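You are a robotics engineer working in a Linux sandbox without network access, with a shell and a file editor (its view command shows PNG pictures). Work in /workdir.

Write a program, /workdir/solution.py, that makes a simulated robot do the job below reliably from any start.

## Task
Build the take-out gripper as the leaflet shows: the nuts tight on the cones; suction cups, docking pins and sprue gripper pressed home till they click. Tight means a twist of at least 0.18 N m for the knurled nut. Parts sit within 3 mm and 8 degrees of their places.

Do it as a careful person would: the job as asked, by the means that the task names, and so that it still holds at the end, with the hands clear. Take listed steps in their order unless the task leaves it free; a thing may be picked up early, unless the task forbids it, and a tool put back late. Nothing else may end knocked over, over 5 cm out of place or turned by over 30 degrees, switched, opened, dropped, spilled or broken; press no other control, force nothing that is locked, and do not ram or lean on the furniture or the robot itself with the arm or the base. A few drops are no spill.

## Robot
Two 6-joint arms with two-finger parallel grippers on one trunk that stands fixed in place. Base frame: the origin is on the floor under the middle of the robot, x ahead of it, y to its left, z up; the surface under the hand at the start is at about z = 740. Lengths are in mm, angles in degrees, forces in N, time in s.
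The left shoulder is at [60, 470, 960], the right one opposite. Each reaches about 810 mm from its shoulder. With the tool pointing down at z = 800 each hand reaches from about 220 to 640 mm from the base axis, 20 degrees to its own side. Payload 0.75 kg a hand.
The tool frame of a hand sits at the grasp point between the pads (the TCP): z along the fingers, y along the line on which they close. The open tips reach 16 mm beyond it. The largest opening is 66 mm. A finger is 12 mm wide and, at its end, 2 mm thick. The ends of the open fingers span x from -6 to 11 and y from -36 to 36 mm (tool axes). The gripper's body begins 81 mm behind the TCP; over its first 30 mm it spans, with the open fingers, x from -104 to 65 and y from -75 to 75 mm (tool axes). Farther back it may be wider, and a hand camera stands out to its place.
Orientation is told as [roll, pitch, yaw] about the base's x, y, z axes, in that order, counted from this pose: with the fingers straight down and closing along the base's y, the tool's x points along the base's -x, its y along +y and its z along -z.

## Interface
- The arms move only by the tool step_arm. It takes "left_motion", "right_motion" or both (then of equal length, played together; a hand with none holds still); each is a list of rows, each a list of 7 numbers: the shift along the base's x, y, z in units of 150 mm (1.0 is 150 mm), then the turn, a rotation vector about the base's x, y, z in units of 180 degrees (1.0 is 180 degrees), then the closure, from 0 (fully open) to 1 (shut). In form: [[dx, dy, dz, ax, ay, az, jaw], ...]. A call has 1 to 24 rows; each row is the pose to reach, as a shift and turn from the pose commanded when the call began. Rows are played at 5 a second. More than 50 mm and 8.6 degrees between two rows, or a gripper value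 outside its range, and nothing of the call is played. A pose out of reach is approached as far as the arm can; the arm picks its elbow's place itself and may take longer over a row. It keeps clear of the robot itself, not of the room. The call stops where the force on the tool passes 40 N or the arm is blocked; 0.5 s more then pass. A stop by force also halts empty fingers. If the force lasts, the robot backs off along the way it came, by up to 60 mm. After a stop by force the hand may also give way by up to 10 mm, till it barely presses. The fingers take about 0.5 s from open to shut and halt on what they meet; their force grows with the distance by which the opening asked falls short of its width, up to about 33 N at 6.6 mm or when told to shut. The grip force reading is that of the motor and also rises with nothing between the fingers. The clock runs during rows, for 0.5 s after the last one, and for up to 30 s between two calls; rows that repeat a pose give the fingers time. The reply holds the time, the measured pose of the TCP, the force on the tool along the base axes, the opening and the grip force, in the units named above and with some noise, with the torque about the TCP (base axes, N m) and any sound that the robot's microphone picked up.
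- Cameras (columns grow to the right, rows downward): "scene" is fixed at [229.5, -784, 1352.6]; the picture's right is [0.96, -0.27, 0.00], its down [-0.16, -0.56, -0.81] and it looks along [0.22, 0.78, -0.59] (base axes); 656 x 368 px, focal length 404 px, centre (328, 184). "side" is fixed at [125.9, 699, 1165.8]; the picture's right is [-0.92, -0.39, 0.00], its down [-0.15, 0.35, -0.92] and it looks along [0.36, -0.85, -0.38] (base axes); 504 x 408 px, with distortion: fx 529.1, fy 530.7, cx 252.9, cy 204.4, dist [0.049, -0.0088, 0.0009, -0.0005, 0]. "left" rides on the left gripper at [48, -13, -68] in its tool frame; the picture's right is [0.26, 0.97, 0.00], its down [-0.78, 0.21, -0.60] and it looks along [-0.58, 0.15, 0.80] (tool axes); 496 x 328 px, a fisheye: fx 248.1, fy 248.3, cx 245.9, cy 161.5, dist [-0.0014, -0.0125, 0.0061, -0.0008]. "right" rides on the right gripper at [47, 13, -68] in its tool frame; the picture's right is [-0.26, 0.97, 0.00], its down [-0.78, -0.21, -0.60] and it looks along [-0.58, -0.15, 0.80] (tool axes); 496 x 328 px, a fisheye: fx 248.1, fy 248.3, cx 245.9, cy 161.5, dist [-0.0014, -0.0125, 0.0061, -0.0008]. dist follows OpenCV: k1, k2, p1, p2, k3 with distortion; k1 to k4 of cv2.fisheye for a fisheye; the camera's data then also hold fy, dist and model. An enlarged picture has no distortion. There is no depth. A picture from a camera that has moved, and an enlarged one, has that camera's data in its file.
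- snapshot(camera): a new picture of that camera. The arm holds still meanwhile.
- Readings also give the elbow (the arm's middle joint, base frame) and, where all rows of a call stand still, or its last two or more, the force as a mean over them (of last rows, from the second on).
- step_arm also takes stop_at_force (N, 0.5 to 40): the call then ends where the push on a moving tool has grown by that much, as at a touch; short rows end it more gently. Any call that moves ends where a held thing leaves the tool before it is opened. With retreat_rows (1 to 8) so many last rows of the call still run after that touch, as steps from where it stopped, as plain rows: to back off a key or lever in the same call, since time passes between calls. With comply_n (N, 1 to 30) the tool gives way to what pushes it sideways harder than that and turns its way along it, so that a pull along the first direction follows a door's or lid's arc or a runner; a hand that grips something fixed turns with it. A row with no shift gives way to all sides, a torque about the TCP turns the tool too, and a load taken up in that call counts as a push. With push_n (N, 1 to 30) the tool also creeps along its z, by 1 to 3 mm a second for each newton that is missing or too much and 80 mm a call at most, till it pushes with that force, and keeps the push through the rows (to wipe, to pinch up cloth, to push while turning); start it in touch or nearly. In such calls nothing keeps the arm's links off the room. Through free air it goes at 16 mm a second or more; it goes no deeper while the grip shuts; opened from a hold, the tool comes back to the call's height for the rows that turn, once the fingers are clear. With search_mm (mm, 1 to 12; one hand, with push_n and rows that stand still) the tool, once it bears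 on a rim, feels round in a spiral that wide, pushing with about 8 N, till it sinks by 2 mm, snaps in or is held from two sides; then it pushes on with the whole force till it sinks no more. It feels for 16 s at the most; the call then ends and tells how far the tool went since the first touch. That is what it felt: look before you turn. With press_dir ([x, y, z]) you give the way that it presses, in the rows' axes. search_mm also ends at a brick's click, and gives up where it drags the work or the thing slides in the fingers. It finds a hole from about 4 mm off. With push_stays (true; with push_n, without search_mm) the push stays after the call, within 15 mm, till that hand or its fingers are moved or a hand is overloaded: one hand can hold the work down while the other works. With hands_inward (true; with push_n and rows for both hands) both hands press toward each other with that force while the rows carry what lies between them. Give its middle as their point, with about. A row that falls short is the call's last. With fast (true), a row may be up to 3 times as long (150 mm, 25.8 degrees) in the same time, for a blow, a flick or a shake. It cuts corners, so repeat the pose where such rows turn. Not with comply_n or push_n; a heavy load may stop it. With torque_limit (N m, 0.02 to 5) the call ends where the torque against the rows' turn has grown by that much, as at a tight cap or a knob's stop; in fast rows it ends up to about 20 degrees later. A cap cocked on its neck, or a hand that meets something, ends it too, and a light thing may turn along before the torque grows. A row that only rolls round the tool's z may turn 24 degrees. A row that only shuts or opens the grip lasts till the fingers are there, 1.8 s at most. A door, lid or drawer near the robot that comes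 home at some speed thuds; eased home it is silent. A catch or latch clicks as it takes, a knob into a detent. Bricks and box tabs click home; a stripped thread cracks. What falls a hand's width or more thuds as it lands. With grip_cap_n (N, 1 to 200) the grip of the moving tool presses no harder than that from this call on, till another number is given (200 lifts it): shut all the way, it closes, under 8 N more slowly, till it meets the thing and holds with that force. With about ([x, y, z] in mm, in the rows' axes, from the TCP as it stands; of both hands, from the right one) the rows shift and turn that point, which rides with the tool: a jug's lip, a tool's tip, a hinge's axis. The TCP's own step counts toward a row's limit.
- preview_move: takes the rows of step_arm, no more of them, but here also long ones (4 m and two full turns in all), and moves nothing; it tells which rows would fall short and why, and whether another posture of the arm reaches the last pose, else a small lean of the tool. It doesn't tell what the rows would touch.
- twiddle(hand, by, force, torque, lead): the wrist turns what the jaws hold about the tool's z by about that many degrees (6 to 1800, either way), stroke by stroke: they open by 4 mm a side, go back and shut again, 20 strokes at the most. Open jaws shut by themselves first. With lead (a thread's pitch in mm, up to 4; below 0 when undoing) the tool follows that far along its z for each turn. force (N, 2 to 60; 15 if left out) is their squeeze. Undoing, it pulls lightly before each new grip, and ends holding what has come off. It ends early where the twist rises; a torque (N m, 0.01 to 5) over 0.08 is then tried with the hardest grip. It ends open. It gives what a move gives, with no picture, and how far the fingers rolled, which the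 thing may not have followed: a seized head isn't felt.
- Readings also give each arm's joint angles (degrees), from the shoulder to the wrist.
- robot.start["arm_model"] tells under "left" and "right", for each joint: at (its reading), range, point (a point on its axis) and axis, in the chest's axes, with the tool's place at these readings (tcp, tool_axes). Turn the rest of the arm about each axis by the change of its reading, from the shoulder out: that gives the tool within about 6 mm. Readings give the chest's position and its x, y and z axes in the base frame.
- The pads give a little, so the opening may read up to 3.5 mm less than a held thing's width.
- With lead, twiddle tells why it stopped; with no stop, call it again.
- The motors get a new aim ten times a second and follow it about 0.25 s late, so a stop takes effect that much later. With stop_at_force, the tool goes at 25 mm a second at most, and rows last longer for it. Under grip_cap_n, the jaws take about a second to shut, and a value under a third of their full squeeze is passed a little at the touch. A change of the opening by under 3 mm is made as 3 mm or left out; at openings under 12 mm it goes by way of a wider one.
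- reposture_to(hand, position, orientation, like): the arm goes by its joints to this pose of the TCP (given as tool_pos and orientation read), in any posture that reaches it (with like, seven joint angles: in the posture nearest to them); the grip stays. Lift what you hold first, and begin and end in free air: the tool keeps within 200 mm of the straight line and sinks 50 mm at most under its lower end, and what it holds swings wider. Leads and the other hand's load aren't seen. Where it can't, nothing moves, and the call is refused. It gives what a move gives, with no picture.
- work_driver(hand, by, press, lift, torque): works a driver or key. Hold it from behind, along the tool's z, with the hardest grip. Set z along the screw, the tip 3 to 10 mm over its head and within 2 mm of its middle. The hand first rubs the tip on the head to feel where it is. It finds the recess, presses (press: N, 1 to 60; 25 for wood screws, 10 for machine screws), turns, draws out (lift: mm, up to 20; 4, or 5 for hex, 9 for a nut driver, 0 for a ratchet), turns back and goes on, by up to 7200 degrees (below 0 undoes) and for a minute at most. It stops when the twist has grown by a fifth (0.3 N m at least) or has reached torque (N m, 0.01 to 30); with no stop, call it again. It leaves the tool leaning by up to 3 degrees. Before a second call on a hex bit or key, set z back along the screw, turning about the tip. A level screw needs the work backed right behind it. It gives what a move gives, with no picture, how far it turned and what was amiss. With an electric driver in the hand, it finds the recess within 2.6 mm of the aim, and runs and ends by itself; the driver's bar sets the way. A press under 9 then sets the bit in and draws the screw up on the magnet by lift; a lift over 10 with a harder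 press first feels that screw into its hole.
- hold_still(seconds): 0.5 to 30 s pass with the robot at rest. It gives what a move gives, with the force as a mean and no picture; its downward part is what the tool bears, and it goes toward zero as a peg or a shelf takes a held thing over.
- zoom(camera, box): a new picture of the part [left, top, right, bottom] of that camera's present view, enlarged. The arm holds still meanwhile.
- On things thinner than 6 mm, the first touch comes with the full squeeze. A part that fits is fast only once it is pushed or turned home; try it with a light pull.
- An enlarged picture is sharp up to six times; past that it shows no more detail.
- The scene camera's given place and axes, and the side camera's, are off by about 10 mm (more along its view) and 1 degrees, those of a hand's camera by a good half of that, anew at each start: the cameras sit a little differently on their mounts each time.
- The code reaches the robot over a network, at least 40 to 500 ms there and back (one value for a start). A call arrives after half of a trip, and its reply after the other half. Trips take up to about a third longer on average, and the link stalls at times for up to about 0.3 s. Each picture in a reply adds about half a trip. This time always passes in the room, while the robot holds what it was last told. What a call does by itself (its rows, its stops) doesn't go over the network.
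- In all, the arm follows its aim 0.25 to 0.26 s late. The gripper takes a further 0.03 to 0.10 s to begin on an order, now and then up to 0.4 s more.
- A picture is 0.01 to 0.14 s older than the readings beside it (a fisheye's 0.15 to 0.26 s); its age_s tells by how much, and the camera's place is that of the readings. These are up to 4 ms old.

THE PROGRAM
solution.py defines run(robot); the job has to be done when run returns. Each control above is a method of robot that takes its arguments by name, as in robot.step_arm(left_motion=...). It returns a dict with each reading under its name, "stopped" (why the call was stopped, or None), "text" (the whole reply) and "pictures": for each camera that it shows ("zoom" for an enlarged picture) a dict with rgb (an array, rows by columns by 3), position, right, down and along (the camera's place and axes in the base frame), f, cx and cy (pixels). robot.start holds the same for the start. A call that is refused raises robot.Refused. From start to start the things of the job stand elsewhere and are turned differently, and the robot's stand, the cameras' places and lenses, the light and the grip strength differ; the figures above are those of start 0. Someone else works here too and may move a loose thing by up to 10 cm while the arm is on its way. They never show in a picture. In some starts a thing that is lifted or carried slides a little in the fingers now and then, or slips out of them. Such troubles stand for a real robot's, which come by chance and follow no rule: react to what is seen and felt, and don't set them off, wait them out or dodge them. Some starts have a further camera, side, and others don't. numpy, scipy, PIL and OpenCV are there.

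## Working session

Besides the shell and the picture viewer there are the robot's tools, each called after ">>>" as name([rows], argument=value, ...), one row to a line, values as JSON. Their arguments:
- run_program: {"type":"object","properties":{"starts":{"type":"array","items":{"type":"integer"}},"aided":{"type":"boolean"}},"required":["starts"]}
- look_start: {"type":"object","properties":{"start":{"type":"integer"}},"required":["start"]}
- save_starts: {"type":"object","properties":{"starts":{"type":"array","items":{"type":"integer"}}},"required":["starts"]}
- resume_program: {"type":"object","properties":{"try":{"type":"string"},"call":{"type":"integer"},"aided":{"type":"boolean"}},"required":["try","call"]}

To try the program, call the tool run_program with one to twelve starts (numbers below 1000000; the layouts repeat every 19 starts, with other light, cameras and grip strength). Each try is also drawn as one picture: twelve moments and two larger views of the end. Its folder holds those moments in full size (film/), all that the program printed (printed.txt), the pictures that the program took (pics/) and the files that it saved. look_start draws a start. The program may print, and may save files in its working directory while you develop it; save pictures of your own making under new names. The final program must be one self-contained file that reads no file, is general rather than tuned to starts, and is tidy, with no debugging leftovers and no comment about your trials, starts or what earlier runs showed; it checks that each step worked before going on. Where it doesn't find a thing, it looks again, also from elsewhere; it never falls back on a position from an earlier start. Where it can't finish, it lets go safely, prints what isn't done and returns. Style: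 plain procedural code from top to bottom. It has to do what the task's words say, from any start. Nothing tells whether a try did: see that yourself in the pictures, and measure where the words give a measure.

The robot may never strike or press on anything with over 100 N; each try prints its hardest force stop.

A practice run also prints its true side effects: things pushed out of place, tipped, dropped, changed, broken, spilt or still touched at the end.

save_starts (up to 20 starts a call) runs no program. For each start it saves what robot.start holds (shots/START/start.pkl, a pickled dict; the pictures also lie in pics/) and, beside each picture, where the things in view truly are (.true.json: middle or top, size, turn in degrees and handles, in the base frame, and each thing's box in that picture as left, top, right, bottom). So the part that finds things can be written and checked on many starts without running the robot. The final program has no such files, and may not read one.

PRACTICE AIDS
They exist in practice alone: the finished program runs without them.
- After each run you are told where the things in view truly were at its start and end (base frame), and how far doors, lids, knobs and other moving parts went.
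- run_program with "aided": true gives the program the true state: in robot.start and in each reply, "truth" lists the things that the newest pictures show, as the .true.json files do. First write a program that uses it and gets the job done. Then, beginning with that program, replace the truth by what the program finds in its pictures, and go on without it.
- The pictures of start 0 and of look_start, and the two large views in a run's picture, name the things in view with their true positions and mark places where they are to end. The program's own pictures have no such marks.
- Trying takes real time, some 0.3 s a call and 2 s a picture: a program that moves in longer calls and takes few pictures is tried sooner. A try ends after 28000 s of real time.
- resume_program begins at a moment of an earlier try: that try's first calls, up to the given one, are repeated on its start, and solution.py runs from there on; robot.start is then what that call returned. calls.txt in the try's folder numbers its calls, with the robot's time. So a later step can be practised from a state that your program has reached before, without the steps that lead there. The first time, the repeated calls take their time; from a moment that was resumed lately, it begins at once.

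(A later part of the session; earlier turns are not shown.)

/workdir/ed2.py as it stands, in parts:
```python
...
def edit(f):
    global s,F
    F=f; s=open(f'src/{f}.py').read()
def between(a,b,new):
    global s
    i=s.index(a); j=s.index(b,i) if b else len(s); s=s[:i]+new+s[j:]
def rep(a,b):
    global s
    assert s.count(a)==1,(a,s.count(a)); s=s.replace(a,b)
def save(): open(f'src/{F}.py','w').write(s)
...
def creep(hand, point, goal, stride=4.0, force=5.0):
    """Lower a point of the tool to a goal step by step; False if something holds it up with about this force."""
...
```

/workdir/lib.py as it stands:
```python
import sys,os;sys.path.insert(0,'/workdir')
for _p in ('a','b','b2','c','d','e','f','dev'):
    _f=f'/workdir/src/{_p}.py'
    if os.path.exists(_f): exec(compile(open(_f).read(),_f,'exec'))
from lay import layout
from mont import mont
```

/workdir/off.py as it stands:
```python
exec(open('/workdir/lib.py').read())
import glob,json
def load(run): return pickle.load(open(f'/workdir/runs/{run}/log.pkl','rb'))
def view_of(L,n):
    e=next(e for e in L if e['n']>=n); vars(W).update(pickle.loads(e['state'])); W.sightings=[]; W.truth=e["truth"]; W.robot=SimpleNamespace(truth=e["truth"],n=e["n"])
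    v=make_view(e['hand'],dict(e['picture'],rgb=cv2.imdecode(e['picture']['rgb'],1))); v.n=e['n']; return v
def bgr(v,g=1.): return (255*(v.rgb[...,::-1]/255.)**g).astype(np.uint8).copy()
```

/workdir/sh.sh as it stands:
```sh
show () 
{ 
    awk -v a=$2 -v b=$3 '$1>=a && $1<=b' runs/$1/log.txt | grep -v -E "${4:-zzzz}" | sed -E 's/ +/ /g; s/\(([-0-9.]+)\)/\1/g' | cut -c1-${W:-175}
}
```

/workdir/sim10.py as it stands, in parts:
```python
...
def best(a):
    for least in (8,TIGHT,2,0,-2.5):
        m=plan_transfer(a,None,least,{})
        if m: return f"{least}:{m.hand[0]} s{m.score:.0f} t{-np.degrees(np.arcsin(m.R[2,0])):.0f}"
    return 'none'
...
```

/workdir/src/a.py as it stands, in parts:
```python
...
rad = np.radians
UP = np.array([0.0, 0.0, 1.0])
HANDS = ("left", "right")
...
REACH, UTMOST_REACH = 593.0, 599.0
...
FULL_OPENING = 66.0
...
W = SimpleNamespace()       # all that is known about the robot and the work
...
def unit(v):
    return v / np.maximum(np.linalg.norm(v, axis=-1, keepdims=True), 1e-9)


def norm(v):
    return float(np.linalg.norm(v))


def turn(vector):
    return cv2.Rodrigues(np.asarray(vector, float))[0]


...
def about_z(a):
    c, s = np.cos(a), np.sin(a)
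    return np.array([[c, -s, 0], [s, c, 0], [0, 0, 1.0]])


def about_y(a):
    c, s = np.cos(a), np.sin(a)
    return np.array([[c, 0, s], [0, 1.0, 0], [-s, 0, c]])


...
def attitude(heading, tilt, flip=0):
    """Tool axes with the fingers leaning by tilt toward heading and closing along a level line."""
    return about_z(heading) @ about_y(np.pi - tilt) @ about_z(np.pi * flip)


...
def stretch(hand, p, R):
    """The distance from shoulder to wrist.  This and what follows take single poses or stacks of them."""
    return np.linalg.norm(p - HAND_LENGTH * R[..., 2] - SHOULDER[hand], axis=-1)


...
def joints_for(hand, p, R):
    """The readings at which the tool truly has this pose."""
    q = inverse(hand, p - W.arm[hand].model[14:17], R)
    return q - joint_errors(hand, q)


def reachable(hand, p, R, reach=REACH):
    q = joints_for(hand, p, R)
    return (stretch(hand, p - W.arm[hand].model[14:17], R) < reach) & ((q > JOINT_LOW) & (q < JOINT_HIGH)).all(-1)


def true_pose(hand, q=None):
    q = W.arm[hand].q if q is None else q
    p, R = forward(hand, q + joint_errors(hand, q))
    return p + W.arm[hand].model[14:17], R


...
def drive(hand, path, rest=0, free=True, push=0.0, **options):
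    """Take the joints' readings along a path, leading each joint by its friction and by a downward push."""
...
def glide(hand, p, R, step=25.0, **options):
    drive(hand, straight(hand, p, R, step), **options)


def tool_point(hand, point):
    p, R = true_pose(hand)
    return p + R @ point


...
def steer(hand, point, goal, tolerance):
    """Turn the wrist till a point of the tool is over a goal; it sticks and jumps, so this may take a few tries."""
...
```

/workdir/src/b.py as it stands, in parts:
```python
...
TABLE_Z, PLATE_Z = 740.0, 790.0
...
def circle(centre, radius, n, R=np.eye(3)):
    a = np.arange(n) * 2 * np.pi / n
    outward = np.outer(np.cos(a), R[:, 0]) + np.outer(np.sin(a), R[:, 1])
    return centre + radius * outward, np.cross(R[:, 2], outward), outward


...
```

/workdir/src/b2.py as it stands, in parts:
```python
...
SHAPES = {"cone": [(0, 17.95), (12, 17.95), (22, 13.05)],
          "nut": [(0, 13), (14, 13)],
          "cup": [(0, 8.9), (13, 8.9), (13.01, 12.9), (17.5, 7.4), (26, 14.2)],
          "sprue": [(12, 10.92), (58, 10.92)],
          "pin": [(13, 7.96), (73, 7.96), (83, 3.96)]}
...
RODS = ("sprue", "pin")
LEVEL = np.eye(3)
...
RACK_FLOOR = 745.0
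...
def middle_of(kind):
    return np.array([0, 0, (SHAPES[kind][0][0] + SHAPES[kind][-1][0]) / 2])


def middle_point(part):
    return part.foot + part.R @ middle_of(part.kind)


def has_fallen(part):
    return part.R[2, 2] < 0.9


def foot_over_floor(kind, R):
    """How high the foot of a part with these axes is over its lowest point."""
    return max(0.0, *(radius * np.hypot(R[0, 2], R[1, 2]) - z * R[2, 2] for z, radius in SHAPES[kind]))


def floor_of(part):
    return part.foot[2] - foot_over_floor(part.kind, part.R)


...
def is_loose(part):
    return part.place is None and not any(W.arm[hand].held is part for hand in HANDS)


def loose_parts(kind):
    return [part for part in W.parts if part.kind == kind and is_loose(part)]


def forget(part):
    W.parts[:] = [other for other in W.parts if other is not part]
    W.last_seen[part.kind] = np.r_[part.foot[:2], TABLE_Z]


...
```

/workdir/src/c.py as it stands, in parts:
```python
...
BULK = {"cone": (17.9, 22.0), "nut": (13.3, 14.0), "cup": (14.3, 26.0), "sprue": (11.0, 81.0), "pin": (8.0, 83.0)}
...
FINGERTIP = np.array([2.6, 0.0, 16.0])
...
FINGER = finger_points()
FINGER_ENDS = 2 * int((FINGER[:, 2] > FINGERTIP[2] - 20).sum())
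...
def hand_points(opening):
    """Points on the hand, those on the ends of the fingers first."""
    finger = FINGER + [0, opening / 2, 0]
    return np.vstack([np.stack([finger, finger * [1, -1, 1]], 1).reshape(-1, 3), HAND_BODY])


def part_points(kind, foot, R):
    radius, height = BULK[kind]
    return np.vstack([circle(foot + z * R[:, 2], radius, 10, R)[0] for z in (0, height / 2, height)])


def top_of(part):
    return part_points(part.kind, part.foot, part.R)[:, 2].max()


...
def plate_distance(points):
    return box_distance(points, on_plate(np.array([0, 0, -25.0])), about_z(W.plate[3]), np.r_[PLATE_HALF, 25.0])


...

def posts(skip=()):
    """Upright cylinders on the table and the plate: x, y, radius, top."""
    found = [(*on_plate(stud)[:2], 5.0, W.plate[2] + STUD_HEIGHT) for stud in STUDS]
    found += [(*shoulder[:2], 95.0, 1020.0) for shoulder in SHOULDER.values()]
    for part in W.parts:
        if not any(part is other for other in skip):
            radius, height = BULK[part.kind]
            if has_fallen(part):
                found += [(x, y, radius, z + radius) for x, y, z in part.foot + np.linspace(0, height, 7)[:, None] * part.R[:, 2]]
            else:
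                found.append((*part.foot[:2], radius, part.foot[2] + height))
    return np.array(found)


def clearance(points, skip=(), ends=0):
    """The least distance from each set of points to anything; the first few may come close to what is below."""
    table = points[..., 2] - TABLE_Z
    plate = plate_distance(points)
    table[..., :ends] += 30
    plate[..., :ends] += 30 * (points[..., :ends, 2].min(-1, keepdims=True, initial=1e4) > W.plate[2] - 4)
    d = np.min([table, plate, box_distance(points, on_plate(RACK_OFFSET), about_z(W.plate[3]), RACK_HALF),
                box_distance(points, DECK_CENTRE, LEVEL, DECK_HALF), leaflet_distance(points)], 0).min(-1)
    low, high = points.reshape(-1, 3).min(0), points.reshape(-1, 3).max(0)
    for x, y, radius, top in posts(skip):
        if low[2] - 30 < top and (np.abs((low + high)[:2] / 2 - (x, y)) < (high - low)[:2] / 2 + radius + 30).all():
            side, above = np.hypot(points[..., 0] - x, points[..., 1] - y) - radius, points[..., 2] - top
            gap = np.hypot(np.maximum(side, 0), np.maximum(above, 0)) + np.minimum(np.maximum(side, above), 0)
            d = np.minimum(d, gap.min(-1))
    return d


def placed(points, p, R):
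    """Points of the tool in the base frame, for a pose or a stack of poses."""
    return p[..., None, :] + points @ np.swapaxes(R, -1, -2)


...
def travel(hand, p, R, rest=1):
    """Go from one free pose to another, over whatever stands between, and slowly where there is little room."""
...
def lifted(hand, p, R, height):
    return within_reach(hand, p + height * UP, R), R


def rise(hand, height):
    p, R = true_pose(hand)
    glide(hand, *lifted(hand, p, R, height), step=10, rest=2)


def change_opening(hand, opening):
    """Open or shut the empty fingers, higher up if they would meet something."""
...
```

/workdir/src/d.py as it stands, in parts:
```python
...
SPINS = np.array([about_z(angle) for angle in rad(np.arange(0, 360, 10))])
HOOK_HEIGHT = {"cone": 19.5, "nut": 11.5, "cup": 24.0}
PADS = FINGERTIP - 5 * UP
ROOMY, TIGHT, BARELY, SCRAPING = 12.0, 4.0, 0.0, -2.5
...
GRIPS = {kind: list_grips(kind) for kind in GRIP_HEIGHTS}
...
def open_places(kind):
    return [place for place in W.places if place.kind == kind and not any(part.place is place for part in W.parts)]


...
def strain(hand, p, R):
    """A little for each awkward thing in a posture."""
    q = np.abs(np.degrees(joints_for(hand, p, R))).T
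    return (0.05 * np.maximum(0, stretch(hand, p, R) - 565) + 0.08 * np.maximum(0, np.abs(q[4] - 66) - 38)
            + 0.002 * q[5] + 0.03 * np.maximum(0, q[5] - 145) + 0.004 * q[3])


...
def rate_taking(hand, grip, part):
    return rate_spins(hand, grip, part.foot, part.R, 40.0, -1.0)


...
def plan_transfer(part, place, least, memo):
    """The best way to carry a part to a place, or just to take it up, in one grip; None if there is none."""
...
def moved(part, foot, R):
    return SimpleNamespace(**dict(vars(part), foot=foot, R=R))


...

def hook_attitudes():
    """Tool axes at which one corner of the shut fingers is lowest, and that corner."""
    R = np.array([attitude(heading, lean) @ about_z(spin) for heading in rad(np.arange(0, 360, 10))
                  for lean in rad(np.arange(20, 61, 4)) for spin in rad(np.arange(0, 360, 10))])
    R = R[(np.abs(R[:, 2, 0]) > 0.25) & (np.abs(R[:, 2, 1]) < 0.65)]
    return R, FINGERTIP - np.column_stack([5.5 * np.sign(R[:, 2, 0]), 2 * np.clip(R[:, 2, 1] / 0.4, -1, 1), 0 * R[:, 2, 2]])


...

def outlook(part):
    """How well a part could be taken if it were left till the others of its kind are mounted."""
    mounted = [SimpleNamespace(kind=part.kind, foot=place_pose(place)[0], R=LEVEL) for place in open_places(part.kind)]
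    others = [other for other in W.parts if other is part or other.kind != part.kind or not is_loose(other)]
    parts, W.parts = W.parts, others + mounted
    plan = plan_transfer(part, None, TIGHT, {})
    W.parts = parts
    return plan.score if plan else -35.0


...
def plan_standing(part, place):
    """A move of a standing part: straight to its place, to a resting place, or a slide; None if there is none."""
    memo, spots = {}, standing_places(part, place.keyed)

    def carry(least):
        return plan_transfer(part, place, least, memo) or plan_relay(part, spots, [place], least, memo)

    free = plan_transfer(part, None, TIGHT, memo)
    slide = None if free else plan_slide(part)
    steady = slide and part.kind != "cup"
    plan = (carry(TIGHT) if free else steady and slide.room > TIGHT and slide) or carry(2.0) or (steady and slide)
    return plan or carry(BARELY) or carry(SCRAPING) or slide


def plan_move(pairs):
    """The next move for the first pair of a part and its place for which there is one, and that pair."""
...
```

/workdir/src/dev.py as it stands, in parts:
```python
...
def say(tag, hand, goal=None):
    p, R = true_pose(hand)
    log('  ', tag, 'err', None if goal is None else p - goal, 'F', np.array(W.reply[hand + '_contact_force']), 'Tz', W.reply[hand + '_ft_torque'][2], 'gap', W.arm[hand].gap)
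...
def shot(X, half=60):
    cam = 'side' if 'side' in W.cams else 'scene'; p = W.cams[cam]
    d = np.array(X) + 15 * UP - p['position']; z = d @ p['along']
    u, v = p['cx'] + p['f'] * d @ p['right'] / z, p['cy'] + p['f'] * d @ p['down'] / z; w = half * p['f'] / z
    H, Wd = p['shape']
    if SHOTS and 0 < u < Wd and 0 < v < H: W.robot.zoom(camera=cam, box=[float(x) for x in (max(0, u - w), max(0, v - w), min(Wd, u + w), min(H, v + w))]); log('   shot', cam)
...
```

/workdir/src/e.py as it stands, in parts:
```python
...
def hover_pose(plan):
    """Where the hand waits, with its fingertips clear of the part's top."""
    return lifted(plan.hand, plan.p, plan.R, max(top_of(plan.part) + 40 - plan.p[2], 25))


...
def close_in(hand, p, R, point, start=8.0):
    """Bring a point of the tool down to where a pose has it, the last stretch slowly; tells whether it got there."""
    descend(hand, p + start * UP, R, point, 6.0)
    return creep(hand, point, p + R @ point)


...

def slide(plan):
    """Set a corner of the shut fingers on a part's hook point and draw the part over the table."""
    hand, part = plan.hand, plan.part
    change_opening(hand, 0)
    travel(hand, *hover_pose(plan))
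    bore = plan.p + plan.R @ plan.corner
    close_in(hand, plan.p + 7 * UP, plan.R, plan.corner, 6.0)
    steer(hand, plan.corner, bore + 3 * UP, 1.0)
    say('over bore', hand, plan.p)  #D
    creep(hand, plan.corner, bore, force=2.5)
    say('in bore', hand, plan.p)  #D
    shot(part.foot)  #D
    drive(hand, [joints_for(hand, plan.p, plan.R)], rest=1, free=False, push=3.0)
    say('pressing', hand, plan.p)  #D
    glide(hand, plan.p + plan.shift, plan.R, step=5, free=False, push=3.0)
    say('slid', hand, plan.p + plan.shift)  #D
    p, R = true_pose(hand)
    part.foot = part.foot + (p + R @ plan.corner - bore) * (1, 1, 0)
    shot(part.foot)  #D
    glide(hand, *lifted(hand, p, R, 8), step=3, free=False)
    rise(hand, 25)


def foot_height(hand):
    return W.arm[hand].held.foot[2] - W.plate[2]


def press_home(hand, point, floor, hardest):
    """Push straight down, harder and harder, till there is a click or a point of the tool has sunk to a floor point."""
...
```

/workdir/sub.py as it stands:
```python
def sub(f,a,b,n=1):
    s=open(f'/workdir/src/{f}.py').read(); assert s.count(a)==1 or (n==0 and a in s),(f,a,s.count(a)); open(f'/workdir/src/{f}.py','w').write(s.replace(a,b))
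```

View /workdir/runs/023_start130/film.png

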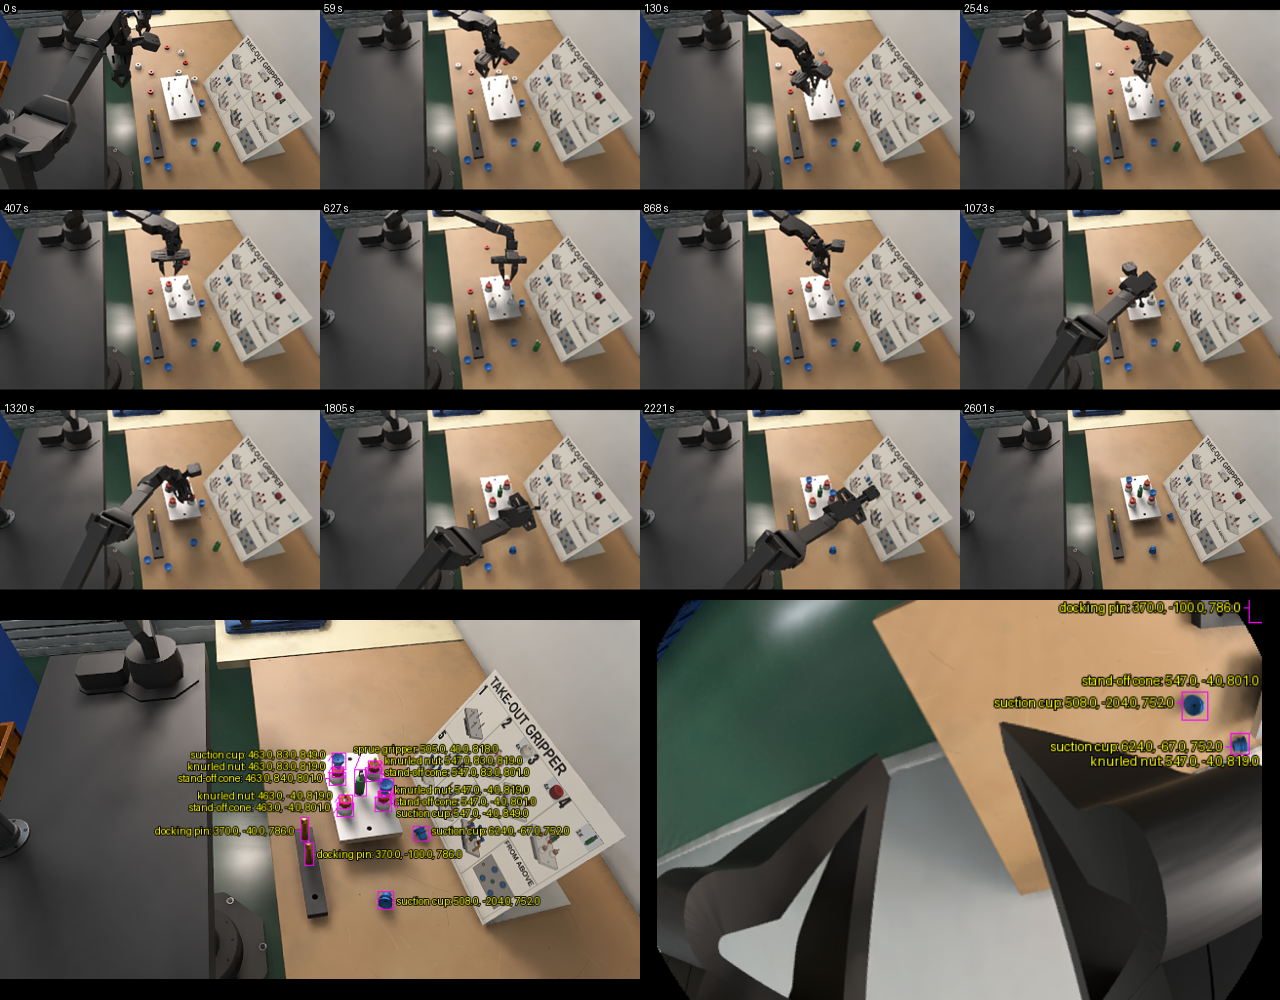

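```bash
cd /workdir; cat > t21.py <<'EOF'
from off import *
n,st=pickle.load(open('runs/023_start130/cp_sprue.pkl','rb')); vars(W).update(st); W.balks=[]
print(W.plate,W.leaflet,[(p.kind,p.foot) for p in W.parts if is_loose(p)])
cup=min(loose_parts('cup'),key=lambda p:norm(p.foot[:2]-(604,7)))
W.parts=[p for p in W.parts if p is not cup]
def room(x,y):
    part=moved(cup,np.array([x,y,740.]),LEVEL); best={}
    for h in HANDS:
        best[h]=max(rate_taking(h,g,part)[1].max() for g in GRIPS['cup'][::2])
    return best
def f(y): return '%4d '%y+' | '.join('%4.0f %4.0f'%tuple(max(v,-99) for v in room(x,y).values()) for x in (595,605,615,625,635))
from multiprocessing import Pool
with Pool(2) as P:
    for l in P.map(f,range(-100,161,20)): print(l)
# push poses
R=np.array([attitude(h,l)@about_z(s) for h in rad(np.arange(0,360,10)) for l in rad(np.arange(20,81,4)) for s in rad(np.arange(0,360,15))])
pts=hand_points(0)
low=(pts[None,:FINGER_ENDS]@np.swapaxes(R,1,2))[...,2].min(1)-(R@FINGERTIP)[:,2]
for hand,ys in (('left',range(20,-61,-10)),('right',range(-10,80,10))):
  for y in ys:
    out=[]
    for x in (600,610):
        p=np.array([x,y,743.])-np.outer(low,UP)-R@FINGERTIP
        able=np.flatnonzero(reachable(hand,p,R,UTMOST_REACH)&(np.abs(R[:,1,2])>0.3))
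        rooms=np.concatenate([clearance(placed(pts,p[s],R[s]),(),FINGER_ENDS) for s in np.array_split(able,len(able)//300+1)]) if len(able) else np.array([-99])
        k=able[rooms.argmax()] if len(able) else 0
        out.append(f'{rooms.max():.1f} z{R[k][:,2]} y{R[k][:,1]}')
    print(hand,y,out)
EOF
python3 t21.py
```

```text
[505.8  37.7 789.3   0. ] [664.  -76.6   0.1] [('cup', array([ 517.5, -181.8,  740. ])), ('pin', array([369.5, -42.6, 745. ])), ('cup', array([604.4,   4.8, 740. ])), ('cup', array([ 326.3, -224.4,  740. ])), ('cup', array([ 397.9, -263.2,  740. ])), ('pin', array([ 371. , -101.5,  745. ]))]
-100  -99   12 |  -99   12 |  -99   12 |  -99   12 |  -99   12
 -80  -99   10 |  -99   11 |  -99   12 |  -99   12 |  -99   12
 -60  -99    3 |  -99    6 |  -99    8 |  -99   12 |  -99   12
 -40  -25   -4 |  -99   -0 |  -99    3 |  -99    5 |  -99    5
 -20  -12   -8 |  -14   -7 |  -99   -2 |  -99   -1 |  -99    2
   0  -11  -11 |   -8  -12 |   -9  -11 |  -16  -17 |  -99  -99
  20   -8  -13 |   -6  -17 |  -10  -99 |   -7  -99 |  -11  -99
  40   -5  -21 |   -2  -99 |   -3  -99 |   -6  -99 |   -4  -99
  60   -3  -99 |    0  -99 |   -0  -99 |    0  -99 |   -0  -99
  80   -4  -99 |   -1  -99 |    3  -99 |    4  -99 |    5  -99
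 100   -3  -99 |    2  -99 |    5  -99 |   11  -99 |    9  -99
 120    3  -99 |    7  -99 |   12  -99 |   12  -99 |   11  -99
 140    6  -99 |   12  -99 |   12  -99 |   12  -99 |   12  -99
 160   12  -99 |   12  -99 |   12  -99 |   12  -99 |   12  -99
left 20 ['-9.9 z[ 0.3 -0.5 -0.8] y[ 0.3  0.8 -0.4]', '-9.1 z[ 0.5 -0.4 -0.8] y[ 0.5  0.9 -0.2]']
left 10 ['-11.1 z[ 0.4 -0.5 -0.8] y[ 0.4  0.9 -0.3]', '-11.5 z[ 0.4 -0.5 -0.8] y[0.9 0.  0.5]']
left 0 ['-14.4 z[ 0.5 -0.4 -0.8] y[-0.2 -0.9  0.3]', '-16.2 z[ 0.5 -0.4 -0.8] y[-0.  -0.9  0.5]']
left -10 ['-16.2 z[ 0.4 -0.5 -0.8] y[-0.2 -0.9  0.5]', '-20.0 z[ 0.5 -0.4 -0.7] y[0.8 0.2 0.5]']
left -20 ['-20.1 z[ 0.5 -0.4 -0.7] y[-0.3 -0.9  0.3]', '-22.5 z[ 0.7 -0.4 -0.6] y[-0.3 -0.9  0.2]']
left -30 ['-22.8 z[ 0.5 -0.6 -0.7] y[-0.8 -0.1 -0.5]', '-21.7 z[ 0.6 -0.5 -0.6] y[-0.5 -0.8  0.2]']
left -40 ['-23.7 z[ 0.6 -0.5 -0.6] y[-0.3 -0.9  0.4]', '-99.0 z[ 0.3  0.  -0.9] y[0. 1. 0.]']
left -50 ['-99.0 z[ 0.3  0.  -0.9] y[0. 1. 0.]', '-99.0 z[ 0.3  0.  -0.9] y[0. 1. 0.]']
left -60 ['-99.0 z[ 0.3  0.  -0.9] y[0. 1. 0.]', '-99.0 z[ 0.3  0.  -0.9] y[0. 1. 0.]']
right -10 ['-9.5 z[ 0.2  0.7 -0.7] y[ 0.5 -0.7 -0.5]', '-9.1 z[ 0.3  0.6 -0.7] y[ 0.6 -0.7 -0.3]']
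right 0 ['-13.2 z[ 0.3  0.7 -0.6] y[ 0.5 -0.7 -0.6]', '-11.8 z[ 0.4  0.6 -0.7] y[ 0.6 -0.7 -0.4]']
right 10 ['-14.5 z[ 0.3  0.6 -0.7] y[ 0.6 -0.7 -0.3]', '-14.7 z[ 0.4  0.7 -0.6] y[ 0.6 -0.7 -0.4]']
right 20 ['-18.0 z[ 0.4  0.6 -0.7] y[ 0.7 -0.6 -0.2]', '-18.9 z[ 0.5  0.6 -0.7] y[ 0.6 -0.8 -0.2]']
right 30 ['-22.1 z[ 0.5  0.6 -0.6] y[ 0.6 -0.7 -0.2]', '-21.5 z[ 0.6  0.5 -0.6] y[ 0.5 -0.8 -0.2]']
right 40 ['-23.7 z[ 0.6  0.5 -0.6] y[ 0.3 -0.9 -0.4]', '-99.0 z[ 0.3  0.  -0.9] y[0. 1. 0.]']
right 50 ['-99.0 z[ 0.3  0.  -0.9] y[0. 1. 0.]', '-99.0 z[ 0.3  0.  -0.9] y[0. 1. 0.]']
right 60 ['-99.0 z[ 0.3  0.  -0.9] y[0. 1. 0.]', '-99.0 z[ 0.3  0.  -0.9] y[0. 1. 0.]']
right 70 ['-99.0 z[ 0.3  0.  -0.9] y[0. 1. 0.]', '-99.0 z[ 0.3  0.  -0.9] y[0. 1. 0.]']
```

```bash
cd /workdir; . ./sh.sh; W=220; show 023_start130 1126 1141 ; for r in runs/02[23]_*; do awk '/confirm/{c=1;buf=""} /plan /{c=0} c&&/ push /{buf=buf" "$5"/"$4} /snap/&&c{print FILENAME,$1,buf; c=0}' $r/log.txt; done | head -40
```

```text
1126 2003 in place cup (([ 0.1, -0.3, -0.7]), 0.83, 67, 0.85) ('TRUE', [547.0, -4.0, 848.0], -86.0, 0)
1126 2003 confirm 1.0 0.85
1130 2008 creep [-1.4 -0.6 -6.7] 6.6 [ -0.6 -4.3 17.3 14.5 -11.4 1.9]
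1130 2008 steer [ 0.1 1.5 -7.1]
1131 2009 steer [ 0.2 -0.1 -7.1]
1132 2010 creep [ 0.2 -0.1 -22.1] 0.7 [-2. -1.3 15.8 18.3 -6.1 -0.3]
1133 2011 creep [ -1. -1. -21.4] 8.7 [ -2.1 -4.2 15. 11.5 -11.8 3.6]
1134 2012 creep [ 3.3 -0.2 -12.7] -1.1 [-1.9 -0.1 14.6 7.8 -9. 4.6]
1135 2013 creep [ 0.4 -1.6 -13.8] 3.0 [-2.2 1.2 12.6 9.8 -4.6 4. ]
1136 2014 creep [ -0.8 -0.8 -10.8] 0.2 [-2.1 3.9 13.1 10. -2.7 4.9]
1137 2015 creep [ -1.4 -0.9 -10.6] 0.2 [-2.2 6.8 13.6 10.6 -2.2 4.5]
1138 2016 creep [ -1.1 -0.8 -10.4] 0.1 [-2.3 8.8 16.4 11.6 -4.6 3.8]
1139 2017 push 4 72.1 [-1.1 -0.5] err None F [ 4.1 3.1 12.9] Tz 0.05 gap 0.0
1140 2017 !! ['heard: snap'] None
1140 2018 push 8 72.1 [-0.8 -0.9] err None F [ 5.4 3.9 14.9] Tz -0.02 gap 0.0
runs/022_start100/log.txt 1132  72.8/4
runs/022_start102/log.txt 1553  74.0/4 71.8/8 71.6/12
runs/022_start106/log.txt 1002  83.1/4 71.9/8
runs/022_start108/log.txt 995  71.1/4 71.3/8
runs/022_start109/log.txt 1066  71.2/4
runs/022_start95/log.txt 1141  71.7/4 71.5/8
runs/023_start119/log.txt 951  70.0/4 69.6/8
runs/023_start120/log.txt 888  71.3/4
runs/023_start130/log.txt 1140  72.1/4
```

```bash
cd /workdir; cat > t22.py <<'EOF'
from off import *
n,st=pickle.load(open('runs/023_start130/cp_sprue.pkl','rb')); vars(W).update(st); W.balks=[]
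cup=min(loose_parts('cup'),key=lambda p:norm(p.foot[:2]-(604,7)))
W.parts=[p for p in W.parts if p is not cup]
out=[]
for az in range(0,360,10):
  o=about_z(rad(az))[:,0]; t=np.cross(UP,o)
  for wall in (25,32,39,46,53):
    down=-(np.sin(rad(wall))*o+np.cos(rad(wall))*UP); nrm=np.cross(down,t)
    spot=cup.foot+14.2*o+26*UP+4.5*down
    Rs=[]
    for flip in (1,-1):
      for sk in range(-50,51,10):
        z=turn(rad(sk)*nrm)@down; y=flip*nrm; Rs.append(np.column_stack([np.cross(y,z),y,z]))
    R=np.array(Rs); p=spot-R@FINGERTIP
    for h in HANDS:
        a=np.flatnonzero(reachable(h,p,R,UTMOST_REACH)&reachable(h,p-12*R[:,:,2],R,UTMOST_REACH))
        if len(a):
            r=clearance(placed(hand_points(12),p[a],R[a]),(),FINGER_ENDS)
            out+=[(round(x,1),h,az,wall,(k%11)*10-50,k//11,round(stretch(h,p[k],R[k]))) for x,k in zip(r,a)]
for o in sorted(out,reverse=True)[:25]: print(o)
EOF
python3 t22.py
```

```text
(np.float64(-2.4), 'right', 290, 32, np.int64(30), np.int64(1), 589)
(np.float64(-2.5), 'right', 290, 39, np.int64(30), np.int64(1), 585)
(np.float64(-3.0), 'right', 290, 46, np.int64(30), np.int64(0), 580)
(np.float64(-3.7), 'right', 300, 32, np.int64(40), np.int64(0), 573)
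(np.float64(-4.6), 'right', 310, 39, np.int64(50), np.int64(0), 569)
(np.float64(-4.6), 'right', 310, 32, np.int64(50), np.int64(0), 566)
(np.float64(-4.9), 'right', 300, 39, np.int64(40), np.int64(1), 577)
(np.float64(-4.9), 'right', 300, 39, np.int64(40), np.int64(0), 573)
(np.float64(-5.1), 'right', 300, 32, np.int64(40), np.int64(1), 576)
(np.float64(-5.7), 'right', 300, 25, np.int64(40), np.int64(1), 577)
(np.float64(-5.8), 'right', 310, 25, np.int64(50), np.int64(0), 563)
(np.float64(-6.2), 'right', 300, 46, np.int64(40), np.int64(1), 578)
(np.float64(-6.2), 'right', 300, 46, np.int64(40), np.int64(0), 574)
(np.float64(-6.2), 'left', 70, 25, np.int64(-30), np.int64(0), 588)
(np.float64(-6.3), 'left', 80, 46, np.int64(-20), np.int64(0), 586)
(np.float64(-7.1), 'left', 100, 25, np.int64(-20), np.int64(1), 592)
(np.float64(-7.1), 'left', 100, 25, np.int64(-20), np.int64(0), 595)
(np.float64(-7.1), 'left', 70, 32, np.int64(-30), np.int64(0), 583)
(np.float64(-8.1), 'right', 280, 25, np.int64(30), np.int64(1), 586)
(np.float64(-8.1), 'right', 280, 25, np.int64(30), np.int64(0), 582)
(np.float64(-8.1), 'right', 270, 32, np.int64(20), np.int64(1), 592)
(np.float64(-8.1), 'right', 270, 32, np.int64(20), np.int64(0), 589)
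(np.float64(-8.4), 'left', 110, 32, np.int64(-10), np.int64(1), 589)
(np.float64(-8.4), 'left', 110, 32, np.int64(-10), np.int64(0), 591)
(np.float64(-8.4), 'left', 80, 53, np.int64(-20), np.int64(1), 579)
```

```bash
cd /workdir; cat > ed15.py <<'EOF'
from ed2 import *
edit('c')
rep('''def posts(skip=()):
    """Upright cylinders on the table and the plate: x, y, radius, top."""
''','''def posts(skip, margin):
    """Upright cylinders on the table and the plate, the loose ones with a margin: x, y, radius, top."""
''')
rep('''            radius, height = BULK[part.kind]
            if has_fallen(part):
''','''            radius, height = np.add(BULK[part.kind], margin * (part.foot[2] < RACK_FLOOR + 5))
            if has_fallen(part):
''')
rep('the loose ones with a margin','those that can be knocked over with a margin')
rep('def clearance(points, skip=(), ends=0):','def clearance(points, skip=(), ends=0, margin=0.0):')
rep('in posts(skip):','in posts(skip, margin):')
save()
edit('d')
rep('HOOK_HEIGHT = {"cone": 19.5, "nut": 11.5, "cup": 24.0}','HOOK_HEIGHT = {"cone": 19.5, "nut": 11.5}')
between('def hook_attitudes(','def outlook(','''def hook_attitudes(opening):
    """Tool axes at which one corner of the fingers is lowest, and that corner."""
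    R = np.array([attitude(heading, lean) @ about_z(spin) for heading in rad(np.arange(0, 360, 10))
                  for lean in rad(np.arange(20, 61, 4)) for spin in rad(np.arange(0, 360, 10))])
    slope = np.abs(R[:, 2, 1])
    R = R[(np.abs(R[:, 2, 0]) > 0.25) & (slope < 0.65) & (slope >= 0.15 * (opening > 0))]
    across = opening / 2 * np.sign(R[:, 2, 1]) + 2 * np.clip(R[:, 2, 1] / 0.4, -1, 1)
    return R, FINGERTIP - np.column_stack([5.5 * np.sign(R[:, 2, 0]), across, 0 * across])


def has_mouth(part):
    return part.kind in HOOK_HEIGHT and not has_fallen(part)


def hook_points(part, R):
    """Where fingers with these axes get a hold on a part: in its mouth if it has one, else behind it."""
    if has_mouth(part):
        return part.foot + HOOK_HEIGHT[part.kind] * UP
    middle, ahead = middle_point(part), unit(R[:, :, 2] * (1, 1, 0))
    extent = ((part_points(part.kind, part.foot, part.R) - middle) @ ahead.T).max(0)
    return np.r_[middle[:2], middle[2] + 1 if has_fallen(part) else top_of(part) - 4] + ahead * (extent[:, None] + 5)


def best_hooks(part, opening):
    """The best poses in which a hand has hooked a part with a corner of its fingers."""
    R, corner = hook_attitudes(opening)
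    p = hook_points(part, R) - np.einsum("nij,nj->ni", R, corner)
    fingers, hooks = hand_points(opening), []
    for hand in HANDS:
        able = np.flatnonzero(reachable(hand, p + 12 * UP, R, UTMOST_REACH) & reachable(hand, p, R, UTMOST_REACH))
        able = able[plate_distance(placed(fingers[:2 * len(FINGER):7], p[able], R[able])).min(-1) > -4]
        for some in np.array_split(able, len(able) // 300 + 1) if len(able) else ():
            room = clearance(placed(fingers, p[some], R[some]), [part], FINGER_ENDS, 8.0)
            scores = np.minimum(room, ROOMY) - 3 * np.abs(R[some, 2, 1]) - strain(hand, p[some], R[some]) / 2
            scores -= 2 * (opening > 0) + (0 if has_mouth(part) else 8 * (1 + R[some, 2, 2]))
            hooks += [SimpleNamespace(score=score, part=part, hand=hand, p=p[k], R=R[k], corner=corner[k], opening=opening)
                      for score, k in zip(scores, some)]
    return sorted(hooks, key=lambda hook: -hook.score)[:150]


def can_draw(hook, shift):
    in_line = has_mouth(hook.part) or unit(shift[:2]) @ unit(hook.R[:2, 2]) < -np.cos(rad(30))
    return in_line and reachable(hook.hand, hook.p + shift + 12 * UP, hook.R, UTMOST_REACH)


def plan_slide(part):
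    """How to draw a part over the table, out of a tight corner, with a fingertip; None if there is no way.

    A part that is hooked from behind may topple or roll aside, so it is drawn only a short way at a time.
    """
    if floor_of(part) > TABLE_Z + 2 or (part.kind in RODS and not has_fallen(part)):
        return None
    hooks = sorted(best_hooks(part, 0.0) + best_hooks(part, FULL_OPENING), key=lambda hook: -hook.score)
    shape, best = part_points(part.kind, part.foot, part.R), None
    stand_in = "cone" if part.kind == "cone" else "nut"       # needs as much room as a part that lies
    parts, W.parts = W.parts, [other for other in W.parts if other is not part]
    for direction in (about_z(angle)[:, 0] for angle in rad(np.arange(0, 360, 15))):
        for length in (30, 45, 60, 80, 100, 125):
            room = clearance(shape + np.linspace(0, length, length // 10 + 1)[:, None, None] * direction, (), len(shape))
            near_edge = part.foot[0] + length * direction[0] < min(part.foot[0], W.plate[0] - 170) - 1
            shift = direction * (length if has_mouth(part) else 55)
            able = [hook for hook in hooks if can_draw(hook, shift)][:12]
            if room.min() < min(room[0], 8) - 1 or near_edge or not able:
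                break
            there = SimpleNamespace(kind=stand_in, foot=np.r_[(middle_point(part) + length * direction)[:2], TABLE_Z], R=LEVEL)
            taking = plan_transfer(there, None, 8.0, {})
            if taking:
                for hook in able:
                    way = np.linspace(hook.p, hook.p + shift, int(norm(shift) / 10) + 1)
                    room = clearance(placed(hand_points(hook.opening), way, hook.R), (), FINGER_ENDS, 8.0)
                    score = hook.score + min(room.min(), ROOMY) - min(room[0], ROOMY) - 0.015 * length + taking.score / 5
                    if best is None or score > best.score:
                        best = SimpleNamespace(**dict(vars(hook), score=score, room=room.min(), shift=shift))
                break
    W.parts = parts
    return best if best and best.room > 2 * SCRAPING else None


''')
rep('steady = slide and part.kind != "cup"','steady = slide and has_mouth(part)')
save()
edit('e')
between('def slide(plan):','def foot_height(','''def slide(plan):
    """Hook a part with a corner of the fingers and draw it over the table."""
    hand, part = plan.hand, plan.part
    hook = plan.p + plan.R @ plan.corner
    clear = top_of(part) + 4.5 - hook[2]
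    change_opening(hand, plan.opening)
    travel(hand, *hover_pose(plan))
    close_in(hand, plan.p + clear * UP, plan.R, plan.corner, 6.0)
    steer(hand, plan.corner, hook + (clear - 4) * UP, 1.0)
    say('over bore', hand, plan.p)  #D
    creep(hand, plan.corner, hook, force=2.5)
    say('in bore', hand, plan.p)  #D
    shot(part.foot)  #D
    held_up = max(tool_point(hand, plan.corner)[2] - hook[2] - 3, 0.0)
    drive(hand, [joints_for(hand, plan.p + held_up * UP, plan.R)], rest=1, free=False, push=3.0)
    say('pressing', hand, plan.p)  #D
    glide(hand, plan.p + plan.shift, plan.R, step=5, free=False, push=3.0)
    say('slid', hand, plan.p + plan.shift)  #D
    p, R = true_pose(hand)
    part.foot = part.foot + (p + R @ plan.corner - hook) * (1, 1, 0)
    shot(part.foot)  #D
    glide(hand, *lifted(hand, p, R, 8), step=3, free=False)
    rise(hand, 18 + clear)
    if not has_mouth(part):
        forget(part)


''')
save()
EOF
python3 ed15.py; cat > t23.py <<'EOF'
from off import *
n,st=pickle.load(open('runs/023_start130/cp_sprue.pkl','rb')); vars(W).update(st); W.balks=[]
cup=min(loose_parts('cup'),key=lambda p:norm(p.foot[:2]-(604,7)))
def f(a):
    x,y,tilt,hd=a
    cup.R=about_z(rad(hd))@about_y(rad(tilt)); cup.foot=np.array([x,y,740+foot_over_floor('cup',cup.R)])-(cup.R@middle_of('cup'))*(1,1,0)
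    t=time.time()
    try: m=plan_move([(cup,open_places('cup')[0])])[0]
    except Trouble: return f'{a} none {time.time()-t:.0f}s'
    if m.shift is None: return f'{a} grip {m.hand} {m.score:.1f} to {m.place.point} {m.place.R[:,2]} {time.time()-t:.0f}s'
    return f'{a} slide {m.hand} open {m.opening} room {m.room:.1f} shift {m.shift} z {m.R[:,2]} y {m.R[:,1]} st {stretch(m.hand,m.p,m.R):.0f} {time.time()-t:.0f}s'
from multiprocessing import Pool
A=[(604,5,0,0),(608,-15,0,0),(610,-10,73,-90),(610,-20,73,-90),(610,-20,73,0),(615,-40,73,-90),(615,-40,73,180),(616,-42,180,0),(623,-68,73,110),(615,-90,73,90),(600,-120,73,90),(600,-60,73,-60)]
with Pool(2) as P:
    for l in P.map(f,A,1): print(l)
EOF
python3 t23.py
```

```text
(604, 5, 0, 0) none 7s
(608, -15, 0, 0) slide right open 66.0 room -3.7 shift [ -0. -55.   0.] z [ 0.3  0.8 -0.6] y [-0.5  0.6  0.6] st 587 6s
(610, -10, 73, -90) none 2s
(610, -20, 73, -90) none 3s
(610, -20, 73, 0) none 3s
(615, -40, 73, -90) slide right open 0.0 room 0.1 shift [-14.2 -53.1   0. ] z [ 0.4  0.6 -0.7] y [-0.9  0.3 -0.3] st 585 4s
(615, -40, 73, 180) slide right open 0.0 room 0.1 shift [-14.2 -53.1   0. ] z [ 0.4  0.6 -0.7] y [-0.9  0.3 -0.3] st 585 4s
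(616, -42, 180, 0) slide right open 0.0 room 6.0 shift [ -0. -55.   0.] z [ 0.3  0.6 -0.7] y [0.9 0.  0.4] st 587 4s
(623, -68, 73, 110) slide right open 0.0 room 12.3 shift [ -0. -55.   0.] z [ 0.3  0.6 -0.7] y [-0.9  0.4 -0.1] st 586 4s
(615, -90, 73, 90) slide right open 0.0 room 14.7 shift [-14.2 -53.1   0. ] z [ 0.3  0.5 -0.8] y [-0.9  0.5  0. ] st 588 4s
(600, -120, 73, 90) grip right -2.4 to [-150.    60.   -41.5] [0.  1.  0.3] 19s
(600, -60, 73, -60) slide right open 0.0 room 2.7 shift [ -0. -55.   0.] z [ 0.2  0.7 -0.7] y [-0.4  0.7  0.5] st 585 4s
```

```bash
cd /workdir; cat > t24.py <<'EOF'
from off import *
n,st=pickle.load(open('runs/023_start130/cp_sprue.pkl','rb')); vars(W).update(st); W.balks=[]
cup=min(loose_parts('cup'),key=lambda p:norm(p.foot[:2]-(604,7)))
allp=[p for p in W.parts if p is not cup]
RR=np.array([attitude(h,l)@about_z(s) for h in rad(np.r_[20:111:5,-110:-19:5]) for l in rad(np.arange(28,69,4)) for s in rad(np.arange(0,360,10))])
def f(a):
    x,y,z,mounted=a
    W.parts=[p for p in allp if p.place and mounted]
    res=[]
    for op in (0,66):
        R=RR[(np.abs(RR[:,2,1])<0.75)&(np.abs(RR[:,2,1])>=0.15*(op>0))]
        across=op/2*np.sign(R[:,2,1])+2*np.clip(R[:,2,1]/.4,-1,1)
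        c=FINGERTIP-np.column_stack([5.5*np.clip(R[:,2,0]/.25,-1,1),across,0*across])
        p=np.array([x,y,z])-np.einsum('nij,nj->ni',R,c); pts=hand_points(op)
        able=np.flatnonzero(reachable('right',p,R,UTMOST_REACH))
        rooms=np.concatenate([clearance(placed(pts,p[s],R[s]),(),FINGER_ENDS) for s in np.array_split(able,len(able)//300+1)])
        k=able[rooms.argmax()]; P=placed(pts,p[k],R[k]); each=clearance(P[:,None]); each[:FINGER_ENDS]=99; j=np.argsort(each)[:40]
        seen=[]
        for i in j:
            if each[i]<rooms.max()+3 and all(norm(P[i]-P[o])>30 for o in seen): seen.append(i)
        res.append(f'op{op} {rooms.max():.1f} z{R[k][:,2]} y{R[k][:,1]} st{stretch("right",p[k],R[k]):.0f} '+' '.join(f'{pts[i].round()}@{P[i].round()}' for i in seen))
    return f'{a}\n   '+'\n   '.join(res)
from multiprocessing import Pool
np.set_printoptions(precision=1)
with Pool(2) as P:
    for l in P.map(f,[(x,y,z,m) for x,y,z in ((610,23,762),(604,20,764),(616,15,762),(612,5,755),(615,-10,755)) for m in (1,0)],1): print(l)
EOF
python3 t24.py
```

```text
(610, 23, 762, 1)
   op0 -9.0 z[ 0.4  0.7 -0.6] y[ 0.8 -0.6 -0.1] st578 [-23. -27. -45.]@[554. -13. 784.]
   op66 -5.5 z[ 0.5  0.6 -0.6] y[-0.4  0.8  0.5] st587 [ 31. -60. -62.]@[567. -47. 784.]
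(610, 23, 762, 0)
   op0 -7.7 z[ 0.5  0.6 -0.7] y[ 0.8 -0.5  0.1] st585 [-20. -25. -37.]@[559.  -4. 782.]
   op66 -5.4 z[ 0.5  0.6 -0.6] y[-0.5  0.8  0.4] st583 [ 71. -22. -81.]@[509. -31. 784.] [ 31. -60. -62.]@[566. -46. 785.]
(604, 20, 764, 1)
   op0 -6.4 z[ 0.3  0.7 -0.6] y[ 0.8 -0.5 -0.1] st584 [-20. -25. -37.]@[557. -13. 787.]
   op66 -1.6 z[ 0.3  0.7 -0.6] y[-0.5  0.7  0.5] st586 [ 31.  60. -53.]@[513.  32. 841.] [ 28. -38. -45.]@[570. -29. 788.]
(604, 20, 764, 0)
   op0 -2.2 z[ 0.5  0.5 -0.7] y[-0.5  0.8  0.2] st589 [ 61. -22. -71.]@[533. -53. 787.] [ 20.  18. -21.]@[568.  15. 787.] [ 28. -27. -45.]@[572. -36. 789.]
   op66 -0.2 z[ 0.4  0.6 -0.7] y[-0.6  0.7  0.4] st588 [ 25. -37. -37.]@[573. -20. 787.]
(616, 15, 762, 1)
   op0 -4.8 z[ 0.5  0.6 -0.6] y[ 0.7 -0.7 -0.1] st579 [-23. -27. -45.]@[558. -14. 788.] [ -83.  -22. -104.]@[506. -79. 777.]
   op66 -0.2 z[ 0.4  0.7 -0.6] y[-0.5  0.7  0.5] st589 [ 31. -39. -53.]@[573. -37. 789.] [ 61. -22. -71.]@[534. -40. 790.]
(616, 15, 762, 0)
   op0 -4.5 z[ 0.5  0.6 -0.6] y[ 0.7 -0.7 -0.1] st579 [-20. -25. -37.]@[564.  -9. 785.] [ -83.  -22. -104.]@[506. -79. 777.]
   op66 -0.2 z[ 0.4  0.7 -0.6] y[-0.5  0.7  0.5] st589 [ 31. -39. -53.]@[573. -37. 789.] [ 61. -22. -71.]@[534. -40. 790.]
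(612, 5, 755, 1)
   op0 -4.2 z[ 0.4  0.6 -0.7] y[ 0.7 -0.7 -0.3] st584 [-20. -25. -37.]@[563. -18. 785.]
   op66 -2.6 z[ 0.4  0.6 -0.7] y[-0.4  0.8  0.5] st590 [ 31. -39. -53.]@[570. -45. 787.] [ 61. -22. -71.]@[531. -48. 789.]
(612, 5, 755, 0)
   op0 -4.2 z[ 0.4  0.6 -0.7] y[ 0.7 -0.7 -0.3] st584 [-20. -25. -37.]@[563. -18. 785.]
   op66 -2.6 z[ 0.4  0.6 -0.7] y[-0.4  0.8  0.5] st590 [ 31. -39. -53.]@[570. -45. 787.] [ 61. -22. -71.]@[531. -48. 789.]
(615, -10, 755, 1)
   op0 2.6 z[ 0.3  0.7 -0.7] y[ 0.5 -0.7 -0.5] st585 [-25.  -6. -53.]@[571. -55. 792.] [-18. -22. -29.]@[577. -26. 788.] [-102.  -22.  -94.]@[489. -86. 784.]
   op66 0.6 z[ 0.4  0.6 -0.7] y[-0.4  0.8  0.4] st591 [ 31. -60. -62.]@[574. -77. 788.] [ 31.  39. -53.]@[542.   9. 825.]
(615, -10, 755, 0)
   op0 2.6 z[ 0.3  0.7 -0.7] y[ 0.5 -0.7 -0.5] st585 [-25.  -6. -53.]@[571. -55. 792.] [-18. -22. -29.]@[577. -26. 788.] [-102.  -22.  -94.]@[489. -86. 784.]
   op66 0.6 z[ 0.4  0.6 -0.7] y[-0.4  0.8  0.4] st591 [ 31. -60. -62.]@[574. -77. 788.] [ 15.  40. -72.]@[547.   1. 848.]
```

```bash
cd /workdir; python3 - <<'EOF'
from ed2 import *
edit('d')
between('def hook_points(','def best_hooks(','''def hook_points(part, R):
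    """Where fingers with these axes get a hold on a part: in its mouth, on its flat top or behind its back."""
    ahead = unit(R[:, :, 2] * (1, 1, 0))
    if not has_fallen(part):
        return part.foot + HOOK_HEIGHT[part.kind] * UP - 3 * ahead * (not has_mouth(part))
    rims = np.vstack([circle(part.foot + z * part.R[:, 2], radius, 36, part.R)[0] for z, radius in SHAPES[part.kind]])
    return rims[(rims @ (UP + 0.4 * ahead).T).argmax(0)] + 6 * ahead - 5 * UP


''')
rep('HOOK_HEIGHT = {"cone": 19.5, "nut": 11.5}','HOOK_HEIGHT = {"cone": 19.5, "nut": 11.5, "cup": 23.5}')
rep('return part.kind in HOOK_HEIGHT and not has_fallen(part)','return part.kind in ("cone", "nut") and not has_fallen(part)')
rep('A part that is hooked from behind may topple or roll aside','A part with no mouth may topple or roll aside')
save()
EOF
python3 t23.py
```

```text
(604, 5, 0, 0) slide right open 0.0 room -0.5 shift [ -0. -55.   0.] z [ 0.3  0.7 -0.6] y [ 0.4 -0.7 -0.6] st 582 10s
(608, -15, 0, 0) slide right open 0.0 room 5.1 shift [ -0. -55.   0.] z [ 0.2  0.7 -0.7] y [ 0.6 -0.7 -0.4] st 589 9s
(610, -10, 73, -90) slide right open 0.0 room 6.1 shift [ -0. -55.   0.] z [ 0.3  0.6 -0.7] y [-0.6  0.7  0.3] st 589 5s
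(610, -20, 73, -90) slide right open 0.0 room 9.1 shift [ -0. -55.   0.] z [ 0.3  0.6 -0.7] y [-0.4  0.8  0.4] st 583 5s
(610, -20, 73, 0) slide right open 0.0 room 4.4 shift [ -0. -55.   0.] z [ 0.3  0.6 -0.7] y [-0.7 -0.3 -0.6] st 590 4s
(615, -40, 73, -90) slide right open 0.0 room 13.3 shift [-14.2 -53.1   0. ] z [ 0.4  0.5 -0.8] y [-0.1  0.9  0.5] st 589 5s
(615, -40, 73, 180) slide right open 0.0 room 9.0 shift [ -0. -55.   0.] z [ 0.2  0.7 -0.7] y [-0.4  0.7  0.5] st 589 4s
(616, -42, 180, 0) slide right open 0.0 room 9.1 shift [ -0. -55.   0.] z [ 0.3  0.6 -0.7] y [-0.4  0.8  0.4] st 587 4s
(623, -68, 73, 110) slide right open 0.0 room 12.1 shift [-14.2 -53.1   0. ] z [ 0.3  0.5 -0.8] y [ 0.9 -0.5  0. ] st 593 3s
(615, -90, 73, 90) slide right open 0.0 room 13.2 shift [-27.5 -47.6   0. ] z [ 0.4  0.3 -0.9] y [-0.6  0.8  0. ] st 594 4s
(600, -120, 73, 90) grip right -2.4 to [-150.    60.   -41.5] [0.  1.  0.3] 16s
(600, -60, 73, -60) slide right open 0.0 room 12.1 shift [ -0. -55.   0.] z [ 0.1  0.6 -0.8] y [ 1.  -0.   0.1] st 592 4s
```

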